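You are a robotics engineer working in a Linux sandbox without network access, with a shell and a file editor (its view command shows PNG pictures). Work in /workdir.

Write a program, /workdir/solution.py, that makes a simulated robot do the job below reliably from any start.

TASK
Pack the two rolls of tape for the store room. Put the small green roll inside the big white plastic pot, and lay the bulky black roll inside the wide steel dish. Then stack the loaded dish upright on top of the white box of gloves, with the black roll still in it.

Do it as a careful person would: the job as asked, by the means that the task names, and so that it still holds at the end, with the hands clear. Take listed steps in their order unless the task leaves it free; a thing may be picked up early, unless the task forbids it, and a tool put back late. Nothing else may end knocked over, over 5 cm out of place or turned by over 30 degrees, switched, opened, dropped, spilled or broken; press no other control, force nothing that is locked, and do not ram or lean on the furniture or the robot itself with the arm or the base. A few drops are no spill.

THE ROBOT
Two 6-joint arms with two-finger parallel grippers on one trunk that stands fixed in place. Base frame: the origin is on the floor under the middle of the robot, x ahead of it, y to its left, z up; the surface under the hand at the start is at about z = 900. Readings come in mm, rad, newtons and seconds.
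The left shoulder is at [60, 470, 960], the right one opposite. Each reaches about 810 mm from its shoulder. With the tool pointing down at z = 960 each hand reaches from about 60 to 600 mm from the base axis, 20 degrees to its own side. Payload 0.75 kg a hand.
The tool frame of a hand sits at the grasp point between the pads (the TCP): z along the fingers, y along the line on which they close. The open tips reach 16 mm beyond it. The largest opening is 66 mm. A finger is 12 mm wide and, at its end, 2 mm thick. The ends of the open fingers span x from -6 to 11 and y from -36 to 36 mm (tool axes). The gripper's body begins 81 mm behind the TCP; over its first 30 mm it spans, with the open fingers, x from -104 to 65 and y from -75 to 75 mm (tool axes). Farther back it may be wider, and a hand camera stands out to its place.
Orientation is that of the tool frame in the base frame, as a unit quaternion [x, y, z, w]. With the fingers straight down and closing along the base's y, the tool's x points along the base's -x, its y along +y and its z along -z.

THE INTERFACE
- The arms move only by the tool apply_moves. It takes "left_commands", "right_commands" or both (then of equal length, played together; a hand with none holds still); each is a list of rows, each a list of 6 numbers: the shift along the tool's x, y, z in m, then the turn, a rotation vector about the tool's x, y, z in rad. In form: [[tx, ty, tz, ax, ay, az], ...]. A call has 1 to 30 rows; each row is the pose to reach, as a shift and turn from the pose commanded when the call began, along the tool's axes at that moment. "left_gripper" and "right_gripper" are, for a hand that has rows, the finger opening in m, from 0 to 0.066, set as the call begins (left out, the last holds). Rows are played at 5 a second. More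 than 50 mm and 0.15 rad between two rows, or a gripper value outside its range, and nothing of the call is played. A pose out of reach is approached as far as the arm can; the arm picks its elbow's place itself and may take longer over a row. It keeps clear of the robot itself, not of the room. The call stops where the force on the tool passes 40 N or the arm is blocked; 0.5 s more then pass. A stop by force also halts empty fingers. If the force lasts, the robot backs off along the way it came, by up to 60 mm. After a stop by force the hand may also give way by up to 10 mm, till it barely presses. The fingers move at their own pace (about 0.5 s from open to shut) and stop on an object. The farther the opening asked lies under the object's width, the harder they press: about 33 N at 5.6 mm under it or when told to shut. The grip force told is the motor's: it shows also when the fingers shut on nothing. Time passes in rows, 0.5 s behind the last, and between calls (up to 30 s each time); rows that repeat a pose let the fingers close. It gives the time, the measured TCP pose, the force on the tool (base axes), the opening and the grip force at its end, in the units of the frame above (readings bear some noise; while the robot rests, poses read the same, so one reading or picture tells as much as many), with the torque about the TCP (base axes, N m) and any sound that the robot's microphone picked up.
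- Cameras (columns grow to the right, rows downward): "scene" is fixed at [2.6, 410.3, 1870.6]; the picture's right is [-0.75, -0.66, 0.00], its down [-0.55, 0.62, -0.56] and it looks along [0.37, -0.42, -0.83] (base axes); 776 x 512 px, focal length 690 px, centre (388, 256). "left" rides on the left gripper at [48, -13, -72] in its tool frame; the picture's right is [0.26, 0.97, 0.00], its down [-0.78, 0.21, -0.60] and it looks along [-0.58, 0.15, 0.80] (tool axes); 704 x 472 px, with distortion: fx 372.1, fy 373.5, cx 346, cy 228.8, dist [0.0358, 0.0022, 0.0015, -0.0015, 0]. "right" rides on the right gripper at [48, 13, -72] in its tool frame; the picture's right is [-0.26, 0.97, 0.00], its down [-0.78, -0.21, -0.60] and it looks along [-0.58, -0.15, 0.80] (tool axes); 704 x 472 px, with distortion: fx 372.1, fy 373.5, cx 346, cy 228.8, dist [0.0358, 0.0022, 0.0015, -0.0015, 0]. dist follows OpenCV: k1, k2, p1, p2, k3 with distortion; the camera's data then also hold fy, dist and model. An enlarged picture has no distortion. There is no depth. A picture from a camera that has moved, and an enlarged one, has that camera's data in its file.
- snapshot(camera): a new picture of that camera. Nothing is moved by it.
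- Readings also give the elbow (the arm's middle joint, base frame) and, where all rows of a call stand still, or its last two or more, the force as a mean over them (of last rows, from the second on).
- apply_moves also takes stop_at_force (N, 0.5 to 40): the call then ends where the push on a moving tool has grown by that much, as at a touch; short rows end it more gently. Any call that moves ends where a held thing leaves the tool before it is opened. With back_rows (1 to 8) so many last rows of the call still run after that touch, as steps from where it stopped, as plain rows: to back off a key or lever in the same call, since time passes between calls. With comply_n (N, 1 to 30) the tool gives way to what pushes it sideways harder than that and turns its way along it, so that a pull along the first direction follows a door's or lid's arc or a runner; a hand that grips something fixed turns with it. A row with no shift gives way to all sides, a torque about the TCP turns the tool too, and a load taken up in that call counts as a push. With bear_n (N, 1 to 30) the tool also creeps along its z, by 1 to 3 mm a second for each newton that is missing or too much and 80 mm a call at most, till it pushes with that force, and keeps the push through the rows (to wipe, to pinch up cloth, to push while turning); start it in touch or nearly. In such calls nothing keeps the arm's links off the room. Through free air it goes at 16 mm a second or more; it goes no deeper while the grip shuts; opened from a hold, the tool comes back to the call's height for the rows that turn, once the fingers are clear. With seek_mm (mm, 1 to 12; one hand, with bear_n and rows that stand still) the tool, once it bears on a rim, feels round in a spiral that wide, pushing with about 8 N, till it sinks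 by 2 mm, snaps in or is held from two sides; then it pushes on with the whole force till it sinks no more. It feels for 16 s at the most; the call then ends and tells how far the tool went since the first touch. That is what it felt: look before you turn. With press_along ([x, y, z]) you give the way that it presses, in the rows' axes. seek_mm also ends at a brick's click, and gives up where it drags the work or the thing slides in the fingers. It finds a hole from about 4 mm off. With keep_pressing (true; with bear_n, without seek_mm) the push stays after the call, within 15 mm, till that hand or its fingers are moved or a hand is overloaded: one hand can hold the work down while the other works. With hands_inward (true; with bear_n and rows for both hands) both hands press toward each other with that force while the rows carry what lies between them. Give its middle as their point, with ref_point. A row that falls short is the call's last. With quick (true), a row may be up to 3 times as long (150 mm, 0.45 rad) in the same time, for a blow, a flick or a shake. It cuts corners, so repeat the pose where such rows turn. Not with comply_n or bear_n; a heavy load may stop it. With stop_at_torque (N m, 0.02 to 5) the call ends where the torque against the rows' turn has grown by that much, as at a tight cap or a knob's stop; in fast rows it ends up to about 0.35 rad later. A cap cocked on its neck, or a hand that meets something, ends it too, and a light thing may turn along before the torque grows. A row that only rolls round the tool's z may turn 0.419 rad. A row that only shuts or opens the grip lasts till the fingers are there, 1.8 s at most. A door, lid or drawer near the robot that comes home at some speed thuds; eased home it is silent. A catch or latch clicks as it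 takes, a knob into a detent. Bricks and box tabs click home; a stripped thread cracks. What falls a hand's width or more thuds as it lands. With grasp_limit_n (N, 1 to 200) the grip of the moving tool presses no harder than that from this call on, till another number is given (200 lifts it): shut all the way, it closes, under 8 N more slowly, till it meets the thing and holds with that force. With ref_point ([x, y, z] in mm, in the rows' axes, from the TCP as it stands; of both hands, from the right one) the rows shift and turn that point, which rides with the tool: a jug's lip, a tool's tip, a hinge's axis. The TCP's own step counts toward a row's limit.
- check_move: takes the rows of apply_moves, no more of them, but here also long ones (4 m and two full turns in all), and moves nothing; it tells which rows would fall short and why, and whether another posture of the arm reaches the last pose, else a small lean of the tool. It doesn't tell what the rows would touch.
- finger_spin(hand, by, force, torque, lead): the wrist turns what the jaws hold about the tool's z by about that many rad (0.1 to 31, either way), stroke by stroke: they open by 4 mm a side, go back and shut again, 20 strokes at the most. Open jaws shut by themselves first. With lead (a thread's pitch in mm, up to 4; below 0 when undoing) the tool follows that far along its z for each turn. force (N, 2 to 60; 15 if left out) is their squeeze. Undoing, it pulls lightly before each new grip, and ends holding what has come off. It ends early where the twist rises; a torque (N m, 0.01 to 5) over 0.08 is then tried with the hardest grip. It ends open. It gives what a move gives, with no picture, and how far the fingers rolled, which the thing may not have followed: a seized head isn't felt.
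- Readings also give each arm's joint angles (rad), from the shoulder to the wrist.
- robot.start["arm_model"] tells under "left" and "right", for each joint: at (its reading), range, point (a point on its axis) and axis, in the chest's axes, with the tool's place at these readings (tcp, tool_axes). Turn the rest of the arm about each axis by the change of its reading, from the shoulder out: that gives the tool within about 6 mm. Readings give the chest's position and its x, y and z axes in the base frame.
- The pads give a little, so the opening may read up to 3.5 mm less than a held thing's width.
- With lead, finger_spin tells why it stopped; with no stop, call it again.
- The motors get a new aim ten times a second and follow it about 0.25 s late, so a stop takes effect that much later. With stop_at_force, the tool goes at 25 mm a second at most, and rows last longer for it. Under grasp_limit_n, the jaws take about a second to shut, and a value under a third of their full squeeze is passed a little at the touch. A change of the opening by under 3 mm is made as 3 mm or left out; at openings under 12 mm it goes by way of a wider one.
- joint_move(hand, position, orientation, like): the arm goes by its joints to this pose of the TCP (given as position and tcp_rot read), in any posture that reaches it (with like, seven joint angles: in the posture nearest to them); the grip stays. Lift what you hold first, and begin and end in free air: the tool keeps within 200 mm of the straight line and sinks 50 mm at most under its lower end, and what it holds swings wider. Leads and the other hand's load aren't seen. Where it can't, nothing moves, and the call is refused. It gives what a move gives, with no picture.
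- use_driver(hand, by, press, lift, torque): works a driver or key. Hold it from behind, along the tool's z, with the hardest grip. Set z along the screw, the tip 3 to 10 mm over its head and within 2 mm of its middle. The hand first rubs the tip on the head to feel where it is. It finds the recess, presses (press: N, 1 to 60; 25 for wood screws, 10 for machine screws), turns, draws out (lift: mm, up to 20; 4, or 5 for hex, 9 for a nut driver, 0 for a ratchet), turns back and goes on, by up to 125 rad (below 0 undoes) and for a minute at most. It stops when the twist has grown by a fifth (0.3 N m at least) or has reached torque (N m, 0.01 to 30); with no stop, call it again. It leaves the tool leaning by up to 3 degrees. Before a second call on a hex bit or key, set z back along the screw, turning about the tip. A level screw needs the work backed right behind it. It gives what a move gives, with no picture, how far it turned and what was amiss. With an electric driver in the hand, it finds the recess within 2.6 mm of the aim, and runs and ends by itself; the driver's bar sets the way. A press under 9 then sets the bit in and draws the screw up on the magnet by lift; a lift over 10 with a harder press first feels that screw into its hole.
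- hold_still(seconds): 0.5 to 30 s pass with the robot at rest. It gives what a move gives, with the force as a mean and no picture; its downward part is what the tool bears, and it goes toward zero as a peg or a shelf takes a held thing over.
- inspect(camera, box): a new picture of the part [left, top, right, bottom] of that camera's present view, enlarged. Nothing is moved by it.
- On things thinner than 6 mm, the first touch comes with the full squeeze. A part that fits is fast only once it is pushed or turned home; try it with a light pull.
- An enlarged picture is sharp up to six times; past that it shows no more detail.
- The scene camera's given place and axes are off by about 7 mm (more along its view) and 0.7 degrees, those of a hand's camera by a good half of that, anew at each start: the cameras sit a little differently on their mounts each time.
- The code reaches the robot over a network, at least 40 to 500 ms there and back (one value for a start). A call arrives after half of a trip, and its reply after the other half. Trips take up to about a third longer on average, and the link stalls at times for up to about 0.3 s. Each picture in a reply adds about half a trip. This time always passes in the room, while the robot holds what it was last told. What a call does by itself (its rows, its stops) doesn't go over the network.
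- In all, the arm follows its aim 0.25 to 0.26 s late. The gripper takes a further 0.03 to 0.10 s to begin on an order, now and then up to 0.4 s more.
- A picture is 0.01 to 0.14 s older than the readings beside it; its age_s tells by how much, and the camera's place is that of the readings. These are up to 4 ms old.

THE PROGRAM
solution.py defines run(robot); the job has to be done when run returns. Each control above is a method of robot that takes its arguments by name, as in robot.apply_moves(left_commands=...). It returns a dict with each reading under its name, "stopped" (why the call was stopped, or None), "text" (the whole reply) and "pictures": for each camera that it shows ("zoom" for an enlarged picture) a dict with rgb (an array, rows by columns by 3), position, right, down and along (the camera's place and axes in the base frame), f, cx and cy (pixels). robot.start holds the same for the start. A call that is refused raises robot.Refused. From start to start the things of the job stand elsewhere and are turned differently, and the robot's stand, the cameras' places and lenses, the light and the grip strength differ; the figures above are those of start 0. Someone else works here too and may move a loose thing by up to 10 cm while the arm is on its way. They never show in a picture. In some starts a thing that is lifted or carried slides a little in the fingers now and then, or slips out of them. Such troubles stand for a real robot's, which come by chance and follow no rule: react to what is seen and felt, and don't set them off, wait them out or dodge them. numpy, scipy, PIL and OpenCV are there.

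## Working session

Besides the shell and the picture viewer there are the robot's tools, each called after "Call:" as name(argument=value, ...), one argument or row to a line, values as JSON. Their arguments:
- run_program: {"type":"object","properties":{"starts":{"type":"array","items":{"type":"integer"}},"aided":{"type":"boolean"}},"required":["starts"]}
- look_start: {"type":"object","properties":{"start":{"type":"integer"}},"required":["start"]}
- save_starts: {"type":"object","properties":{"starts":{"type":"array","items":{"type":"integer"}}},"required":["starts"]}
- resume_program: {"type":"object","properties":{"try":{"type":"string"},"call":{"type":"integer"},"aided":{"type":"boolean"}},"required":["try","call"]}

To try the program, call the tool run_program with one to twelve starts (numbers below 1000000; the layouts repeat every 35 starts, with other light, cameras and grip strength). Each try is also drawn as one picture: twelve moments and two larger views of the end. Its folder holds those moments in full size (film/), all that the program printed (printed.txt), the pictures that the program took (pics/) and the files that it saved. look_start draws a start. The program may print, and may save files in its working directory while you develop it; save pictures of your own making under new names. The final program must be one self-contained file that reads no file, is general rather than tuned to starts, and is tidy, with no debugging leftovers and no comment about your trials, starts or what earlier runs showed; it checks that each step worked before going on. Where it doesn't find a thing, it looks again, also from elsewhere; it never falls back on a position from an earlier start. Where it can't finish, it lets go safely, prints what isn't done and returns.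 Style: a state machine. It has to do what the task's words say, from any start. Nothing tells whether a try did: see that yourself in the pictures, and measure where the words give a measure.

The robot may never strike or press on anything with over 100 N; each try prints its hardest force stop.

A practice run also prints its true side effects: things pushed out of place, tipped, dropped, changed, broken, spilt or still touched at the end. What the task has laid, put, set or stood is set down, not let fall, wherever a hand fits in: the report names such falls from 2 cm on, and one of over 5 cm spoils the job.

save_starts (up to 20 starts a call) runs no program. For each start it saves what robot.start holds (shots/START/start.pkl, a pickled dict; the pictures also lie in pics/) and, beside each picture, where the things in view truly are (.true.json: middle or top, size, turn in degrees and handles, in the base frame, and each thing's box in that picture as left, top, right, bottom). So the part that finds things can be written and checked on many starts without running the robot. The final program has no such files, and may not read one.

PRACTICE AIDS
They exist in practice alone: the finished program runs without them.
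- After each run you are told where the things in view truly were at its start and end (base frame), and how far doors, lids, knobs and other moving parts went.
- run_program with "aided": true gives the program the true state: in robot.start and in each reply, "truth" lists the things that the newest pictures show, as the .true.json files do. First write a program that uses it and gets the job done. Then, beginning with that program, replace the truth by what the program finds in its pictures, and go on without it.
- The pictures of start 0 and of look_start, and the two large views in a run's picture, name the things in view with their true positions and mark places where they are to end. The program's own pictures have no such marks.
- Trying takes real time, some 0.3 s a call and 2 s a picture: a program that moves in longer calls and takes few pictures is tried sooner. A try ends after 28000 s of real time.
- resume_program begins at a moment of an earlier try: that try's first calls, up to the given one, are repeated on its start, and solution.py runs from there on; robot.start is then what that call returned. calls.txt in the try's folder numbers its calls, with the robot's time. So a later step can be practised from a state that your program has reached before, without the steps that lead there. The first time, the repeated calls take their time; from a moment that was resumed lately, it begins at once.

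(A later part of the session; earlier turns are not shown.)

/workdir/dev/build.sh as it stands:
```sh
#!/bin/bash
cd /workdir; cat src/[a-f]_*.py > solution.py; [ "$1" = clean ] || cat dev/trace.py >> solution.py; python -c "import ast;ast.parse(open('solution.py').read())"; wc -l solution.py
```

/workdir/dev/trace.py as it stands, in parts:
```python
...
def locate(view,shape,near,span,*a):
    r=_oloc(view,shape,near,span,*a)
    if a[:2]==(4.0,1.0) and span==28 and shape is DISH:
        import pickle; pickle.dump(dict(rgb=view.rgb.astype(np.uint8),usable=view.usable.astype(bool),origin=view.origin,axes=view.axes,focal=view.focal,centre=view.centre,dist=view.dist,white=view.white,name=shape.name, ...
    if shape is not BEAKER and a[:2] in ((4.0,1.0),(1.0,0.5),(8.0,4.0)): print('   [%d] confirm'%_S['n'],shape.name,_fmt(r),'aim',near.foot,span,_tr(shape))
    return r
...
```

View /workdir/view/a.png

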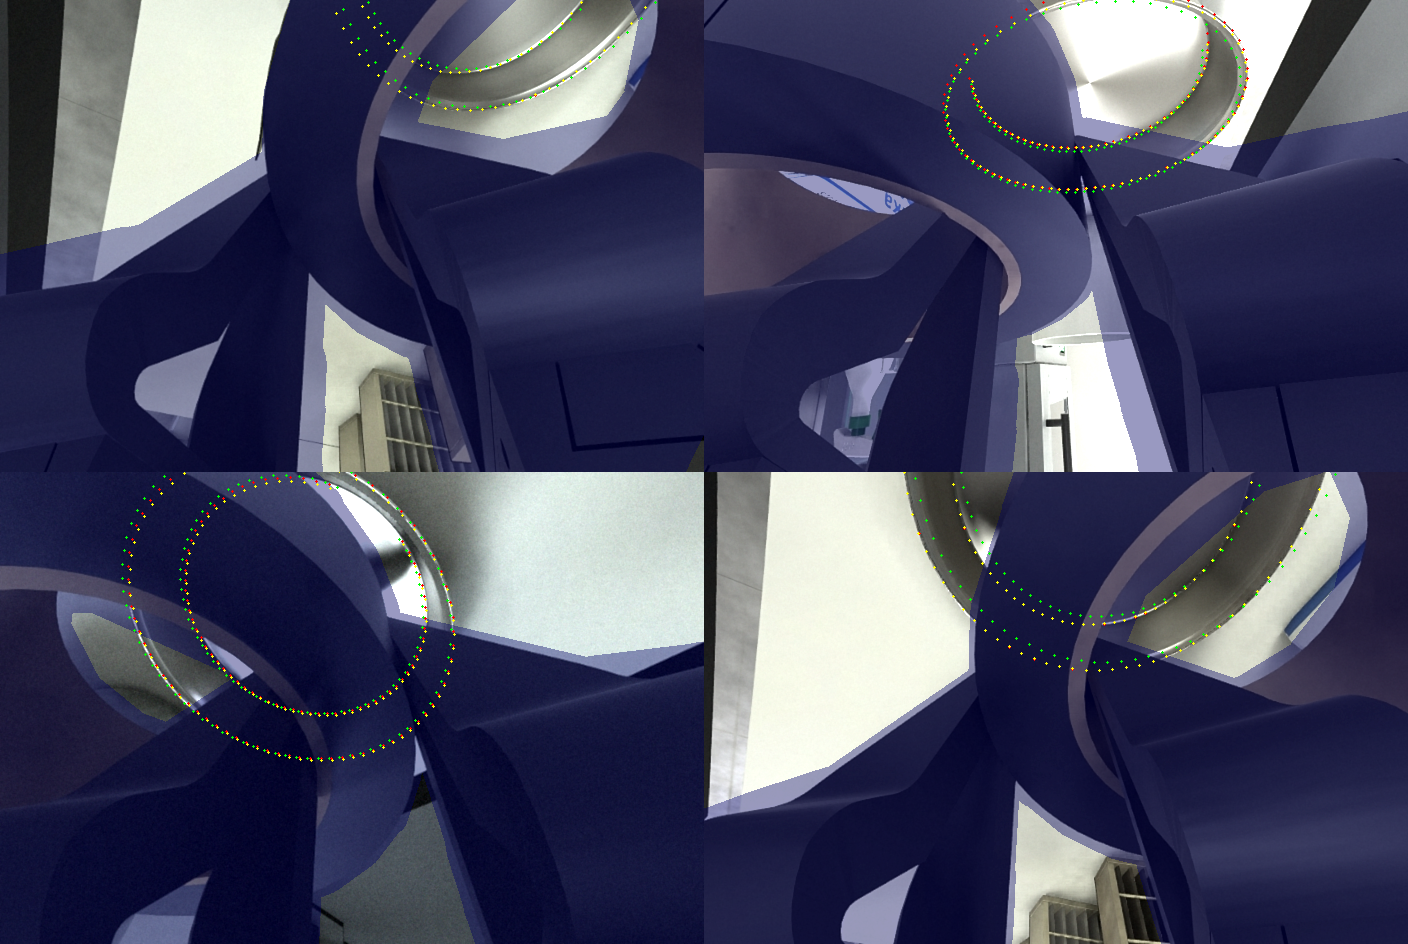

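```bash
cd /workdir && sed -i 's/^    if a\[:2\]==(4.0,1.0) and span==28 and shape is DISH:$/    if 0:/' dev/trace.py && grep -c "if 0:" dev/trace.py && dev/build.sh && rm -rf dev/src_035 && cp -r src dev/src_035
```

```text
1
2060 solution.py
```

Call:
run_program(
  starts=[4200,4201,4205,4209,4210,4212,4213,4215,4216,4217,4218,4219],
)

```text
start 4200: the program ran to its end; ended at 308 s after 168 calls; force stops 0; side effects: none; picture: runs/035_start4200/film.png
truly, at the start (base frame, mm): insulating tape middle [630.0, 272.0, 909.0], turned -135.0 degrees; waste water pot middle [354.0, 149.0, 965.0], turned 116.0 degrees; duct tape middle [311.0, -222.0, 924.0], turned -86.0 degrees; parts dish top [390.0, -30.0, 914.0], turned -90.0 degrees; steel parts dish middle [390.0, -30.0, 921.0], turned -90.0 degrees; box of nitrile gloves middle [540.0, 70.0, 933.0], turned -90.0 degrees; coarse filter middle [565.0, -455.0, 950.0], turned -99.0 degrees; beaker middle [550.0, 400.0, 947.0], turned -90.0 degrees; absolute filter middle [545.0, -360.0, 950.0], turned -86.0 degrees; salt pot middle [570.0, 510.0, 930.0], turned -90.0 degrees; weighing dish middle [530.0, 615.0, 912.0], turned -90.0 degrees; clogged filter middle [570.0, -270.0, 950.0], turned -77.0 degrees; flask of salt water middle [690.0, 390.0, 972.0], turned -90.0 degrees; memory card middle [530.0, -180.0, 902.0], turned -78.0 degrees
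truly, at the end (base frame, mm): insulating tape middle [357.0, 163.0, 913.0], turned -134.0 degrees; waste water pot middle [353.0, 149.0, 965.0], turned 116.0 degrees; duct tape middle [535.0, 75.0, 1004.0], turned -113.0 degrees; parts dish top [532.0, 77.0, 980.0], turned -133.0 degrees; steel parts dish middle [532.0, 77.0, 987.0], turned -133.0 degrees; box of nitrile gloves middle [540.0, 70.0, 933.0], turned -90.0 degrees; coarse filter middle [565.0, -455.0, 950.0], turned -99.0 degrees; absolute filter middle [545.0, -360.0, 950.0], turned -86.0 degrees; beaker middle [550.0, 400.0, 947.0], turned -90.0 degrees; salt pot middle [570.0, 510.0, 930.0], turned -90.0 degrees; weighing dish middle [530.0, 615.0, 912.0], turned -90.0 degrees; clogged filter middle [570.0, -270.0, 950.0], turned -77.0 degrees
truly, parts that move: cleaner spray trigger turns from 0 (shut) to 20 (open) degrees: -0 at the start, -0 to -0 on the way, -0 at the end; generator head turns from 0 (shut) to 100 (open) degrees: -0 at the start, -0 to -0 on the way, -0 at the end; generator switch turns from -12 (shut) to 12 (open) degrees: -12 at the start, -12 to -12 on the way, -12 at the end; top drawer slides from 0 (shut) to 475 (open) mm: 0 at the start, 0 to 0 on the way, 0 at the end; fan switch turns from -12 (shut) to 12 (open) degrees: -12 at the start, -12 to -12 on the way, -12 at the end; fan speed dial turns from -120 (shut) to 120 (open) degrees: -120 at the start, -120 to -120 on the way, -120 at the end; second drawer slides from 0 (shut) to 475 (open) mm: 0 at the start, 0 to 0 on the way, 0 at the end
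All done.

start 4201: the program ran to its end; ended at 282 s after 153 calls; force stops 0; side effects: none; picture: runs/035_start4201/film.png
truly, at the start (base frame, mm): insulating tape middle [596.0, 307.0, 909.0], turned 6.0 degrees; waste water pot middle [446.0, 262.0, 965.0], turned -7.0 degrees; duct tape middle [297.0, -221.0, 924.0], turned -43.0 degrees; parts dish top [361.0, -14.0, 914.0], turned 124.0 degrees; steel parts dish middle [361.0, -14.0, 921.0], turned 124.0 degrees; box of nitrile gloves middle [540.0, 70.0, 933.0], turned -90.0 degrees; coarse filter middle [565.0, -455.0, 950.0], turned -99.0 degrees; absolute filter middle [545.0, -360.0, 950.0], turned -86.0 degrees; clogged filter middle [570.0, -270.0, 950.0], turned -77.0 degrees; beaker middle [550.0, 400.0, 947.0], turned -90.0 degrees; memory card middle [530.0, -180.0, 902.0], turned -78.0 degrees
truly, at the end (base frame, mm): insulating tape middle [451.0, 277.0, 913.0], turned 3.0 degrees; waste water pot middle [446.0, 262.0, 965.0], turned -7.0 degrees; duct tape middle [539.0, 72.0, 1004.0], turned -12.0 degrees; parts dish top [536.0, 70.0, 980.0], turned 139.0 degrees; steel parts dish middle [536.0, 70.0, 987.0], turned 139.0 degrees; box of nitrile gloves middle [540.0, 70.0, 933.0], turned -90.0 degrees; coarse filter middle [565.0, -455.0, 950.0], turned -99.0 degrees; absolute filter middle [545.0, -360.0, 950.0], turned -86.0 degrees; clogged filter middle [570.0, -270.0, 950.0], turned -77.0 degrees
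truly, parts that move: cleaner spray trigger turns from 0 (shut) to 20 (open) degrees: -0 at the start, -0 to -0 on the way, -0 at the end; generator head turns from 0 (shut) to 100 (open) degrees: -0 at the start, -0 to -0 on the way, -0 at the end; generator switch turns from -12 (shut) to 12 (open) degrees: -12 at the start, -12 to -12 on the way, -12 at the end; top drawer slides from 0 (shut) to 475 (open) mm: 0 at the start, 0 to 0 on the way, 0 at the end; fan switch turns from -12 (shut) to 12 (open) degrees: -12 at the start, -12 to -12 on the way, -12 at the end; fan speed dial turns from -120 (shut) to 120 (open) degrees: -120 at the start, -120 to -120 on the way, -120 at the end; second drawer slides from 0 (shut) to 475 (open) mm: 0 at the start, 0 to 0 on the way, 0 at the end
All done.

start 4205: the program ran to its end; ended at 324 s after 178 calls; force stops 0; side effects: none; picture: runs/035_start4205/film.png
truly, at the start (base frame, mm): insulating tape middle [639.0, 170.0, 909.0], turned 48.0 degrees; waste water pot middle [306.0, 145.0, 965.0], turned -136.0 degrees; duct tape middle [349.0, -350.0, 924.0], turned -171.0 degrees; parts dish top [308.0, -55.0, 914.0], turned -13.0 degrees; steel parts dish middle [308.0, -55.0, 921.0], turned -13.0 degrees; box of nitrile gloves middle [540.0, -30.0, 933.0], turned -90.0 degrees; absolute filter middle [545.0, -460.0, 950.0], turned -86.0 degrees; weighing dish middle [530.0, 515.0, 912.0], turned -90.0 degrees; coarse filter middle [565.0, -555.0, 950.0], turned -99.0 degrees; clogged filter middle [570.0, -370.0, 950.0], turned -77.0 degrees; salt pot middle [570.0, 410.0, 930.0], turned -90.0 degrees; beaker middle [550.0, 300.0, 947.0], turned -90.0 degrees; spare jar middle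 [430.0, 750.0, 939.0], turned -90.0 degrees; memory card middle [530.0, -280.0, 902.0], turned -78.0 degrees; stirring spoon middle [590.0, 660.0, 907.0], turned -83.0 degrees
truly, at the end (base frame, mm): insulating tape middle [297.0, 163.0, 913.0], turned 46.0 degrees; waste water pot middle [306.0, 145.0, 965.0], turned -136.0 degrees; duct tape middle [534.0, -25.0, 1004.0], turned -147.0 degrees; parts dish top [534.0, -28.0, 980.0], turned -23.0 degrees; steel parts dish middle [534.0, -28.0, 987.0], turned -23.0 degrees; box of nitrile gloves middle [539.0, -31.0, 933.0], turned -90.0 degrees; weighing dish middle [530.0, 515.0, 912.0], turned -90.0 degrees; salt pot middle [570.0, 410.0, 930.0], turned -90.0 degrees; beaker middle [550.0, 300.0, 947.0], turned -90.0 degrees; spare jar middle [430.0, 750.0, 939.0], turned -90.0 degrees; coarse filter middle [565.0, -555.0, 950.0], turned -99.0 degrees; absolute filter middle [545.0, -460.0, 950.0], turned -86.0 degrees; stirring spoon middle [590.0, 660.0, 907.0], turned -83.0 degrees
truly, parts that move: cleaner spray trigger turns from 0 (shut) to 20 (open) degrees: -0 at the start, -0 to -0 on the way, -0 at the end; generator head turns from 0 (shut) to 100 (open) degrees: -0 at the start, -0 to -0 on the way, -0 at the end; generator switch turns from -12 (shut) to 12 (open) degrees: -12 at the start, -12 to -12 on the way, -12 at the end; top drawer slides from 0 (shut) to 475 (open) mm: 0 at the start, 0 to 0 on the way, 0 at the end; fan speed dial turns from -120 (shut) to 120 (open) degrees: -120 at the start, -120 to -120 on the way, -120 at the end; fan switch turns from -12 (shut) to 12 (open) degrees: -12 at the start, -12 to -12 on the way, -12 at the end; second drawer slides from 0 (shut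) to 475 (open) mm: 0 at the start, 0 to 0 on the way, 0 at the end
While laying the black roll inside the dish: the black roll is no longer under the hand.
All done.

start 4209: the program ran to its end; ended at 263 s after 159 calls; force stops 0; side effects: none; picture: runs/035_start4209/film.png
truly, at the start (base frame, mm): insulating tape middle [655.0, 202.0, 909.0], turned 105.0 degrees; waste water pot middle [363.0, 143.0, 965.0], turned 74.0 degrees; duct tape middle [359.0, -338.0, 924.0], turned 92.0 degrees; parts dish top [336.0, -70.0, 914.0], turned 11.0 degrees; steel parts dish middle [336.0, -70.0, 921.0], turned 11.0 degrees; box of nitrile gloves middle [590.0, 20.0, 933.0], turned -90.0 degrees; absolute filter middle [595.0, -410.0, 950.0], turned -86.0 degrees; coarse filter middle [615.0, -505.0, 950.0], turned -99.0 degrees; weighing dish middle [580.0, 565.0, 912.0], turned -90.0 degrees; beaker middle [600.0, 350.0, 947.0], turned -90.0 degrees; salt pot middle [620.0, 460.0, 930.0], turned -90.0 degrees; clogged filter middle [620.0, -320.0, 950.0], turned -77.0 degrees; spare jar middle [480.0, 800.0, 939.0], turned -90.0 degrees; memory card middle [580.0, -230.0, 902.0], turned -78.0 degrees
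truly, at the end (base frame, mm): insulating tape middle [374.0, 160.0, 913.0], turned 72.0 degrees; waste water pot middle [363.0, 143.0, 965.0], turned 74.0 degrees; duct tape middle [583.0, 34.0, 1004.0], turned 133.0 degrees; parts dish top [582.0, 34.0, 980.0], turned 23.0 degrees; steel parts dish middle [582.0, 34.0, 987.0], turned 23.0 degrees; box of nitrile gloves middle [590.0, 20.0, 933.0], turned -90.0 degrees; absolute filter middle [595.0, -410.0, 950.0], turned -86.0 degrees; coarse filter middle [615.0, -505.0, 950.0], turned -99.0 degrees; weighing dish middle [580.0, 565.0, 912.0], turned -90.0 degrees; beaker middle [600.0, 350.0, 947.0], turned -90.0 degrees; salt pot middle [620.0, 460.0, 930.0], turned -90.0 degrees; clogged filter middle [620.0, -320.0, 950.0], turned -77.0 degrees; spare jar middle [480.0, 800.0, 939.0], turned -90.0 degrees
truly, parts that move: cleaner spray trigger turns from 0 (shut) to 20 (open) degrees: -0 at the start, -0 to -0 on the way, -0 at the end; generator switch turns from -12 (shut) to 12 (open) degrees: -12 at the start, -12 to -12 on the way, -12 at the end; generator head turns from 0 (shut) to 100 (open) degrees: -0 at the start, -0 to -0 on the way, -0 at the end; top drawer slides from 0 (shut) to 475 (open) mm: 0 at the start, 0 to 0 on the way, 0 at the end; fan speed dial turns from -120 (shut) to 120 (open) degrees: -120 at the start, -120 to -120 on the way, -120 at the end; second drawer slides from 0 (shut) to 475 (open) mm: 0 at the start, 0 to 0 on the way, 0 at the end; fan switch turns from -12 (shut) to 12 (open) degrees: -12 at the start, -12 to -12 on the way, -12 at the end
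All done.

start 4210: the program ran to its end; ended at 247 s after 159 calls; force stops 0; side effects: none; picture: runs/035_start4210/film.png
truly, at the start (base frame, mm): insulating tape middle [586.0, 192.0, 909.0], turned -44.0 degrees; waste water pot middle [312.0, 84.0, 965.0], turned -107.0 degrees; duct tape middle [359.0, -366.0, 924.0], turned -62.0 degrees; parts dish top [333.0, -105.0, 914.0], turned -167.0 degrees; steel parts dish middle [333.0, -105.0, 921.0], turned -167.0 degrees; box of nitrile gloves middle [532.0, 17.0, 933.0], turned 88.0 degrees; absolute filter middle [545.0, -460.0, 950.0], turned -86.0 degrees; weighing dish middle [530.0, 515.0, 912.0], turned -90.0 degrees; coarse filter middle [565.0, -555.0, 950.0], turned -99.0 degrees; clogged filter middle [570.0, -370.0, 950.0], turned -77.0 degrees; salt pot middle [570.0, 410.0, 930.0], turned -90.0 degrees; beaker middle [550.0, 300.0, 947.0], turned -90.0 degrees; spare jar middle [430.0, 750.0, 939.0], turned -90.0 degrees; memory card middle [530.0, -280.0, 902.0], turned -78.0 degrees; stirring spoon middle [590.0, 660.0, 907.0], turned -83.0 degrees
truly, at the end (base frame, mm): insulating tape middle [331.0, 89.0, 913.0], turned -77.0 degrees; waste water pot middle [312.0, 86.0, 965.0], turned -107.0 degrees; duct tape middle [524.0, 0.0, 1004.0], turned -43.0 degrees; parts dish top [521.0, 1.0, 980.0], turned -180.0 degrees; steel parts dish middle [521.0, 1.0, 987.0], turned -180.0 degrees; box of nitrile gloves middle [531.0, 16.0, 933.0], turned 88.0 degrees; absolute filter middle [545.0, -460.0, 950.0], turned -86.0 degrees; weighing dish middle [530.0, 515.0, 912.0], turned -90.0 degrees; coarse filter middle [565.0, -555.0, 950.0], turned -99.0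 degrees; clogged filter middle [570.0, -370.0, 950.0], turned -77.0 degrees; beaker middle [550.0, 300.0, 947.0], turned -90.0 degrees; memory card middle [530.0, -280.0, 902.0], turned -78.0 degrees
truly, parts that move: lab balance tare button slides from 0 (shut) to 2 (open) mm: -0 at the start, -0 to -0 on the way, -0 at the end; generator head turns from 0 (shut) to 100 (open) degrees: -0 at the start, -0 to -0 on the way, -0 at the end; generator switch turns from -12 (shut) to 12 (open) degrees: -12 at the start, -12 to -12 on the way, -12 at the end; fan speed dial turns from -120 (shut) to 120 (open) degrees: -120 at the start, -120 to -120 on the way, -120 at the end; fan switch turns from -12 (shut) to 12 (open) degrees: -12 at the start, -12 to -12 on the way, -12 at the end
All done.

start 4212: the program ran to its end; ended at 429 s after 247 calls; force stops 0; side effects: none; picture: runs/035_start4212/film.png
truly, at the start (base frame, mm): insulating tape middle [532.0, 198.0, 909.0], turned 94.0 degrees; waste water pot middle [354.0, 190.0, 965.0], turned -149.0 degrees; duct tape middle [402.0, -264.0, 924.0], turned -85.0 degrees; parts dish top [405.0, -67.0, 914.0], turned -166.0 degrees; steel parts dish middle [405.0, -67.0, 921.0], turned -166.0 degrees; box of nitrile gloves middle [590.0, 20.0, 933.0], turned -90.0 degrees; absolute filter middle [595.0, -410.0, 950.0], turned -86.0 degrees; coarse filter middle [615.0, -505.0, 950.0], turned -99.0 degrees; weighing dish middle [580.0, 565.0, 912.0], turned -90.0 degrees; beaker middle [600.0, 350.0, 947.0], turned -90.0 degrees; salt pot middle [620.0, 460.0, 930.0], turned -90.0 degrees; clogged filter middle [620.0, -320.0, 950.0], turned -77.0 degrees; spare jar middle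 [480.0, 800.0, 939.0], turned -90.0 degrees
truly, at the end (base frame, mm): insulating tape middle [365.0, 201.0, 913.0], turned 79.0 degrees; waste water pot middle [353.0, 191.0, 965.0], turned -149.0 degrees; duct tape middle [585.0, 29.0, 1004.0], turned -56.0 degrees; steel parts dish middle [581.0, 31.0, 987.0], turned -145.0 degrees; box of nitrile gloves middle [590.0, 20.0, 933.0], turned -90.0 degrees; absolute filter middle [595.0, -410.0, 950.0], turned -86.0 degrees; coarse filter middle [615.0, -505.0, 950.0], turned -99.0 degrees; clogged filter middle [620.0, -320.0, 950.0], turned -77.0 degrees
truly, parts that move: generator switch turns from -12 (shut) to 12 (open) degrees: -12 at the start, -12 to -12 on the way, -12 at the end; generator head turns from 0 (shut) to 100 (open) degrees: -0 at the start, -0 to -0 on the way, -0 at the end; top drawer slides from 0 (shut) to 475 (open) mm: 0 at the start, 0 to 0 on the way, 0 at the end; fan speed dial turns from -120 (shut) to 120 (open) degrees: -120 at the start, -120 to -120 on the way, -120 at the end; fan switch turns from -12 (shut) to 12 (open) degrees: -12 at the start, -12 to -12 on the way, -12 at the end; second drawer slides from 0 (shut) to 475 (open) mm: 0 at the start, 0 to 0 on the way, 0 at the end
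While stacking the loaded dish on the box of gloves: the left arm was stopped: stopped in row 4 (left hand): the held thing left the tool; the commanded pose is now the measured one.
While stacking the loaded dish on the box of gloves: the left arm was stopped: stopped in row 4 (left hand): the held thing left the tool; the commanded pose is now the measured one.
All done.

start 4213: the program ran to its end; ended at 302 s after 177 calls; force stops 0; side effects: none; picture: runs/035_start4213/film.png
truly, at the start (base frame, mm): insulating tape middle [528.0, 178.0, 909.0], turned 162.0 degrees; waste water pot middle [346.0, 124.0, 965.0], turned 60.0 degrees; duct tape middle [293.0, -243.0, 924.0], turned 88.0 degrees; parts dish top [361.0, -70.0, 914.0], turned -111.0 degrees; steel parts dish middle [361.0, -70.0, 921.0], turned -111.0 degrees; box of nitrile gloves middle [540.0, -30.0, 933.0], turned -90.0 degrees; absolute filter middle [545.0, -460.0, 950.0], turned -86.0 degrees; weighing dish middle [530.0, 515.0, 912.0], turned -90.0 degrees; coarse filter middle [565.0, -555.0, 950.0], turned -99.0 degrees; clogged filter middle [570.0, -370.0, 950.0], turned -77.0 degrees; salt pot middle [570.0, 410.0, 930.0], turned -90.0 degrees; beaker middle [550.0, 300.0, 947.0], turned -90.0 degrees; spare jar middle [430.0, 750.0, 939.0], turned -90.0 degrees; memory card middle [530.0, -280.0, 902.0], turned -78.0 degrees; stirring spoon middle [590.0, 660.0, 907.0], turned -83.0 degrees
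truly, at the end (base frame, mm): insulating tape middle [331.0, 115.0, 913.0], turned 124.0 degrees; waste water pot middle [344.0, 124.0, 965.0], turned 60.0 degrees; duct tape middle [530.0, -32.0, 1004.0], turned 90.0 degrees; parts dish top [527.0, -33.0, 980.0], turned -125.0 degrees; steel parts dish middle [527.0, -33.0, 987.0], turned -125.0 degrees; box of nitrile gloves middle [536.0, -31.0, 933.0], turned -90.0 degrees; absolute filter middle [545.0, -460.0, 950.0], turned -86.0 degrees; weighing dish middle [530.0, 515.0, 912.0], turned -90.0 degrees; coarse filter middle [565.0, -555.0, 950.0], turned -99.0 degrees; clogged filter middle [570.0, -370.0, 950.0], turned -77.0 degrees; salt pot middle [570.0, 410.0, 930.0], turned -90.0 degrees; beaker middle [550.0, 300.0, 947.0], turned -90.0 degrees; memory card middle [530.0, -280.0, 902.0], turned -78.0 degrees; stirring spoon middle [590.0, 660.0, 907.0], turned -83.0 degrees
truly, parts that move: generator switch turns from -12 (shut) to 12 (open) degrees: -12 at the start, -12 to -12 on the way, -12 at the end; generator head turns from 0 (shut) to 100 (open) degrees: -0 at the start, -0 to -0 on the way, -0 at the end; cleaner spray trigger turns from 0 (shut) to 20 (open) degrees: -0 at the start, -0 to -0 on the way, -0 at the end; top drawer slides from 0 (shut) to 475 (open) mm: 0 at the start, 0 to 0 on the way, 0 at the end; fan switch turns from -12 (shut) to 12 (open) degrees: -12 at the start, -12 to -12 on the way, -12 at the end; fan speed dial turns from -120 (shut) to 120 (open) degrees: -120 at the start, -120 to -120 on the way, -120 at the end; second drawer slides from 0 (shut) to 475 (open) mm: 0 at the start, 0 to 0 on the way, 0 at the end
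While laying the black roll inside the dish: the black roll is no longer under the hand.
All done.

start 4215: the program ran to its end; ended at 332 s after 157 calls; force stops 0; side effects: none; picture: runs/035_start4215/film.png
truly, at the start (base frame, mm): insulating tape middle [437.0, 273.0, 909.0], turned -59.0 degrees; waste water pot middle [314.0, 119.0, 965.0], turned 76.0 degrees; duct tape middle [346.0, -345.0, 924.0], turned 160.0 degrees; parts dish top [313.0, -84.0, 914.0], turned 73.0 degrees; steel parts dish middle [313.0, -84.0, 921.0], turned 73.0 degrees; box of nitrile gloves middle [540.0, 20.0, 933.0], turned -90.0 degrees; absolute filter middle [545.0, -410.0, 950.0], turned -86.0 degrees; coarse filter middle [565.0, -505.0, 950.0], turned -99.0 degrees; weighing dish middle [530.0, 565.0, 912.0], turned -90.0 degrees; beaker middle [550.0, 350.0, 947.0], turned -90.0 degrees; salt pot middle [570.0, 460.0, 930.0], turned -90.0 degrees; clogged filter middle [570.0, -320.0, 950.0], turned -77.0 degrees; memory card middle [530.0, -230.0, 902.0], turned -78.0 degrees; spare jar middle [430.0, 800.0, 939.0], turned -90.0 degrees; stirring spoon middle [590.0, 710.0, 907.0], turned -83.0 degrees
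truly, at the end (base frame, mm): insulating tape middle [323.0, 132.0, 913.0], turned -76.0 degrees; waste water pot middle [314.0, 120.0, 965.0], turned 76.0 degrees; duct tape middle [539.0, 16.0, 1004.0], turned -154.0 degrees; steel parts dish middle [537.0, 13.0, 987.0], turned 86.0 degrees; box of nitrile gloves middle [540.0, 20.0, 933.0], turned -90.0 degrees; beaker middle [550.0, 350.0, 947.0], turned -90.0 degrees; weighing dish middle [530.0, 565.0, 912.0], turned -90.0 degrees; salt pot middle [570.0, 460.0, 930.0], turned -90.0 degrees; coarse filter middle [565.0, -505.0, 950.0], turned -99.0 degrees; spare jar middle [430.0, 800.0, 939.0], turned -90.0 degrees; absolute filter middle [545.0, -410.0, 950.0], turned -86.0 degrees
truly, parts that move: generator switch turns from -12 (shut) to 12 (open) degrees: -12 at the start, -12 to -12 on the way, -12 at the end; cleaner spray trigger turns from 0 (shut) to 20 (open) degrees: -0 at the start, -0 to -0 on the way, -0 at the end; generator head turns from 0 (shut) to 100 (open) degrees: -0 at the start, -0 to -0 on the way, -0 at the end; top drawer slides from 0 (shut) to 475 (open) mm: 0 at the start, 0 to 0 on the way, 0 at the end; fan speed dial turns from -120 (shut) to 120 (open) degrees: -120 at the start, -120 to -120 on the way, -120 at the end; second drawer slides from 0 (shut) to 475 (open) mm: 0 at the start, 0 to 0 on the way, 0 at the end; fan switch turns from -12 (shut) to 12 (open) degrees: -12 at the start, -12 to -12 on the way, -12 at the end
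All done.

start 4216: the program ran to its end; ended at 384 s after 212 calls; force stops 0; side effects: none; picture: runs/035_start4216/film.png
truly, at the start (base frame, mm): insulating tape middle [464.0, 148.0, 909.0], turned -167.0 degrees; waste water pot middle [334.0, 199.0, 965.0], turned 114.0 degrees; duct tape middle [352.0, -282.0, 924.0], turned -91.0 degrees; parts dish top [361.0, -22.0, 914.0], turned -134.0 degrees; steel parts dish middle [361.0, -22.0, 921.0], turned -134.0 degrees; box of nitrile gloves middle [590.0, 20.0, 933.0], turned -90.0 degrees; absolute filter middle [595.0, -410.0, 950.0], turned -86.0 degrees; coarse filter middle [615.0, -505.0, 950.0], turned -99.0 degrees; weighing dish middle [580.0, 565.0, 912.0], turned -90.0 degrees; beaker middle [600.0, 350.0, 947.0], turned -90.0 degrees; salt pot middle [620.0, 460.0, 930.0], turned -90.0 degrees; clogged filter middle [620.0, -320.0, 950.0], turned -77.0 degrees; spare jar middle [480.0, 800.0, 939.0], turned -90.0 degrees; memory card middle [580.0, -230.0, 902.0], turned -78.0 degrees
truly, at the end (base frame, mm): insulating tape middle [344.0, 188.0, 913.0], turned -157.0 degrees; waste water pot middle [333.0, 200.0, 965.0], turned 114.0 degrees; duct tape middle [589.0, 26.0, 1004.0], turned -70.0 degrees; parts dish top [589.0, 28.0, 980.0], turned -143.0 degrees; steel parts dish middle [589.0, 28.0, 987.0], turned -143.0 degrees; box of nitrile gloves middle [590.0, 20.0, 933.0], turned -90.0 degrees; weighing dish middle [580.0, 565.0, 912.0], turned -90.0 degrees; beaker middle [600.0, 350.0, 947.0], turned -90.0 degrees; salt pot middle [620.0, 460.0, 930.0], turned -90.0 degrees; absolute filter middle [595.0, -410.0, 950.0], turned -86.0 degrees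; coarse filter middle [615.0, -505.0, 950.0], turned -99.0 degrees; spare jar middle [480.0, 800.0, 939.0], turned -90.0 degrees; clogged filter middle [620.0, -320.0, 950.0], turned -77.0 degrees
truly, parts that move: generator switch turns from -12 (shut) to 12 (open) degrees: -12 at the start, -12 to -12 on the way, -12 at the end; generator head turns from 0 (shut) to 100 (open) degrees: -0 at the start, -0 to -0 on the way, -0 at the end; cleaner spray trigger turns from 0 (shut) to 20 (open) degrees: -0 at the start, -0 to -0 on the way, -0 at the end; top drawer slides from 0 (shut) to 475 (open) mm: 0 at the start, 0 to 0 on the way, 0 at the end; second drawer slides from 0 (shut) to 475 (open) mm: 0 at the start, 0 to 0 on the way, 0 at the end; fan switch turns from -12 (shut) to 12 (open) degrees: -12 at the start, -12 to -12 on the way, -12 at the end
While putting the green roll inside the pot: the green roll is no longer under the hand.
All done.

start 4217: the program ran to its end; ended at 258 s after 161 calls; force stops 0; side effects: none; picture: runs/035_start4217/film.png
truly, at the start (base frame, mm): insulating tape middle [609.0, 269.0, 909.0], turned 137.0 degrees; waste water pot middle [444.0, 296.0, 965.0], turned 101.0 degrees; duct tape middle [399.0, -287.0, 924.0], turned -123.0 degrees; parts dish top [357.0, -63.0, 914.0], turned 37.0 degrees; steel parts dish middle [357.0, -63.0, 921.0], turned 37.0 degrees; box of nitrile gloves middle [590.0, 70.0, 933.0], turned -90.0 degrees; coarse filter middle [615.0, -455.0, 950.0], turned -99.0 degrees; absolute filter middle [595.0, -360.0, 950.0], turned -86.0 degrees; beaker middle [600.0, 400.0, 947.0], turned -90.0 degrees; salt pot middle [620.0, 510.0, 930.0], turned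 -90.0 degrees; weighing dish middle [580.0, 615.0, 912.0], turned -90.0 degrees; clogged filter middle [620.0, -270.0, 950.0], turned -77.0 degrees
truly, at the end (base frame, mm): waste water pot middle [444.0, 296.0, 965.0], turned 101.0 degrees; duct tape middle [584.0, 70.0, 1004.0], turned -59.0 degrees; steel parts dish middle [585.0, 72.0, 987.0], turned 71.0 degrees; box of nitrile gloves middle [590.0, 70.0, 933.0], turned -90.0 degrees; beaker middle [600.0, 400.0, 947.0], turned -90.0 degrees; salt pot middle [620.0, 510.0, 930.0], turned -90.0 degrees; weighing dish middle [580.0, 615.0, 912.0], turned -90.0 degrees
truly, parts that move: generator switch turns from -12 (shut) to 12 (open) degrees: -12 at the start, -12 to -12 on the way, -12 at the end; generator head turns from 0 (shut) to 100 (open) degrees: -0 at the start, -0 to -0 on the way, -0 at the end; cleaner spray trigger turns from 0 (shut) to 20 (open) degrees: -0 at the start, -0 to -0 on the way, -0 at the end; top drawer slides from 0 (shut) to 475 (open) mm: 0 at the start, 0 to 0 on the way, 0 at the end; fan speed dial turns from -120 (shut) to 120 (open) degrees: -120 at the start, -120 to -120 on the way, -120 at the end; second drawer slides from 0 (shut) to 475 (open) mm: 0 at the start, 0 to 0 on the way, 0 at the end; fan switch turns from -12 (shut) to 12 (open) degrees: -12 at the start, -12 to -12 on the way, -12 at the end
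All done.

start 4218: the program ran to its end; ended at 249 s after 144 calls; force stops 0; side effects: none; picture: runs/035_start4218/film.png
truly, at the start (base frame, mm): insulating tape middle [575.0, 187.0, 909.0], turned 6.0 degrees; waste water pot middle [416.0, 174.0, 965.0], turned -117.0 degrees; duct tape middle [437.0, -277.0, 924.0], turned -151.0 degrees; parts dish top [337.0, -93.0, 914.0], turned -176.0 degrees; steel parts dish middle [337.0, -93.0, 921.0], turned -176.0 degrees; box of nitrile gloves middle [590.0, 20.0, 933.0], turned -90.0 degrees; absolute filter middle [595.0, -410.0, 950.0], turned -86.0 degrees; coarse filter middle [615.0, -505.0, 950.0], turned -99.0 degrees; weighing dish middle [580.0, 565.0, 912.0], turned -90.0 degrees; beaker middle [600.0, 350.0, 947.0], turned -90.0 degrees; salt pot middle [620.0, 460.0, 930.0], turned -90.0 degrees; clogged filter middle [620.0, -320.0, 950.0], turned -77.0 degrees; spare jar middle [480.0, 800.0, 939.0], turned -90.0 degrees; memory card middle [580.0, -230.0, 902.0], turned -78.0 degrees
truly, at the end (base frame, mm): insulating tape middle [401.0, 176.0, 913.0], turned -7.0 degrees; waste water pot middle [418.0, 178.0, 965.0], turned -118.0 degrees; duct tape middle [585.0, 2.0, 1004.0], turned -138.0 degrees; parts dish top [582.0, 2.0, 980.0], turned 169.0 degrees; steel parts dish middle [582.0, 2.0, 987.0], turned 169.0 degrees; box of nitrile gloves middle [590.0, 20.0, 933.0], turned -90.0 degrees; absolute filter middle [595.0, -410.0, 950.0], turned -86.0 degrees; coarse filter middle [615.0, -505.0, 950.0], turned -99.0 degrees; weighing dish middle [580.0, 565.0, 912.0], turned -90.0 degrees; beaker middle [600.0, 350.0, 947.0], turned -90.0 degrees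; salt pot middle [620.0, 460.0, 930.0], turned -90.0 degrees; clogged filter middle [620.0, -320.0, 950.0], turned -77.0 degrees
truly, parts that move: generator switch turns from -12 (shut) to 12 (open) degrees: -12 at the start, -12 to -12 on the way, -12 at the end; generator head turns from 0 (shut) to 100 (open) degrees: -0 at the start, -0 to -0 on the way, -0 at the end; top drawer slides from 0 (shut) to 475 (open) mm: 0 at the start, 0 to 0 on the way, 0 at the end; fan speed dial turns from -120 (shut) to 120 (open) degrees: -120 at the start, -120 to -120 on the way, -120 at the end; fan switch turns from -12 (shut) to 12 (open) degrees: -12 at the start, -12 to -12 on the way, -12 at the end; second drawer slides from 0 (shut) to 475 (open) mm: 0 at the start, 0 to 0 on the way, 0 at the end
All done.

start 4219: the program ran to its end; ended at 295 s after 159 calls; force stops 0; side effects: none; picture: runs/035_start4219/film.png
truly, at the start (base frame, mm): insulating tape middle [411.0, 249.0, 909.0], turned 148.0 degrees; waste water pot middle [355.0, 111.0, 965.0], turned 95.0 degrees; duct tape middle [319.0, -296.0, 924.0], turned -78.0 degrees; parts dish top [337.0, -90.0, 914.0], turned -84.0 degrees; steel parts dish middle [337.0, -90.0, 921.0], turned -84.0 degrees; box of nitrile gloves middle [540.0, -30.0, 933.0], turned -90.0 degrees; absolute filter middle [545.0, -460.0, 950.0], turned -86.0 degrees; weighing dish middle [530.0, 515.0, 912.0], turned -90.0 degrees; coarse filter middle [565.0, -555.0, 950.0], turned -99.0 degrees; clogged filter middle [570.0, -370.0, 950.0], turned -77.0 degrees; salt pot middle [570.0, 410.0, 930.0], turned -90.0 degrees; beaker middle [550.0, 300.0, 947.0], turned -90.0 degrees;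 spare jar middle [430.0, 750.0, 939.0], turned -90.0 degrees; memory card middle [530.0, -280.0, 902.0], turned -78.0 degrees; stirring spoon middle [590.0, 660.0, 907.0], turned -83.0 degrees
truly, at the end (base frame, mm): insulating tape middle [347.0, 101.0, 913.0], turned 131.0 degrees; waste water pot middle [355.0, 111.0, 965.0], turned 95.0 degrees; duct tape middle [531.0, -33.0, 1004.0], turned -60.0 degrees; parts dish top [529.0, -35.0, 980.0], turned -100.0 degrees; steel parts dish middle [529.0, -35.0, 987.0], turned -100.0 degrees; box of nitrile gloves middle [538.0, -31.0, 933.0], turned -90.0 degrees; absolute filter middle [545.0, -460.0, 950.0], turned -86.0 degrees; coarse filter middle [565.0, -555.0, 950.0], turned -99.0 degrees; clogged filter middle [570.0, -370.0, 950.0], turned -77.0 degrees; weighing dish middle [530.0, 515.0, 912.0], turned -90.0 degrees; memory card middle [530.0, -280.0, 902.0], turned -78.0 degrees
truly, parts that move: lab oven heat dial turns from 0 (shut) to 270 (open) degrees: 0 at the start, 0 to 0 on the way, 0 at the end; lab balance tare button slides from 0 (shut) to 2 (open) mm: -0 at the start, -0 to -0 on the way, -0 at the end; generator switch turns from -12 (shut) to 12 (open) degrees: -12 at the start, -12 to -12 on the way, -12 at the end; top drawer slides from 0 (shut) to 475 (open) mm: 0 at the start, 0 to 0 on the way, 0 at the end; fan switch turns from -12 (shut) to 12 (open) degrees: -12 at the start, -12 to -12 on the way, -12 at the end; fan speed dial turns from -120 (shut) to 120 (open) degrees: -120 at the start, -120 to -120 on the way, -120 at the end; second drawer slides from 0 (shut) to 475 (open) mm: 0 at the start, 0 to 0 on the way, 0 at the end; generator head turns from 0 (shut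) to 100 (open) degrees: -0 at the start, -0 to -0 on the way, -0 at the end
While laying the black roll inside the dish: the black roll is no longer under the hand.
All done.
```

```bash
cd /workdir && ls && ls runs | tail -20 && wc -l src/*.py && cat dev/build.sh
```

```text
dev
pics
runs
shots
solution.py
src
start0
view
032_start58
032_start63
033_start57
033_start63
034_start12
034_start3035
034_start57
034_start63
035_start4200
035_start4201
035_start4205
035_start4209
035_start4210
035_start4212
035_start4213
035_start4215
035_start4216
035_start4217
035_start4218
035_start4219
   60 src/a_head.py
  577 src/b_vision.py
  278 src/c_arm.py
  198 src/d_bench.py
  398 src/e_plan.py
  452 src/f_job.py
 1963 total
#!/bin/bash
cd /workdir; cat src/[a-f]_*.py > solution.py; [ "$1" = clean ] || cat dev/trace.py >> solution.py; python -c "import ast;ast.parse(open('solution.py').read())"; wc -l solution.py
```

```bash
cd /workdir && ls runs/035_start4217 runs/035_start4217/film runs/035_start4217/pics | head -80
```

```text
runs/035_start4217:
calls.txt
film
film.png
pics
printed.txt
solution.py
trace.txt

runs/035_start4217/film:
00_0s.png
01_27s.png
02_36s.png
03_54s.png
04_70s.png
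05_92s.png
06_112s.png
07_138s.png
08_163s.png
09_192s.png
10_217s.png
11_258s.png

runs/035_start4217/pics:
000_left.json
000_left.png
000_right.json
000_right.png
000_scene.json
000_scene.png
001_scene.json
001_scene.png
002_zoom.json
002_zoom.png
003_zoom.json
003_zoom.png
004_zoom.json
004_zoom.png
006_zoom.json
006_zoom.png
007_zoom.json
007_zoom.png
009_scene.json
009_scene.png
012_left.json
012_left.png
013_scene.json
013_scene.png
014_scene.json
014_scene.png
018_left.json
018_left.png
019_scene.json
019_scene.png
023_left.json
023_left.png
030_left.json
030_left.png
043_scene.json
043_scene.png
044_left.json
044_left.png
048_left.json
048_left.png
072_left.json
072_left.png
074_scene.json
074_scene.png
078_right.json
078_right.png
079_scene.json
079_scene.png
080_zoom.json
080_zoom.png
081_zoom.json
081_zoom.png
083_right.json
083_right.png
084_scene.json
084_scene.png
```

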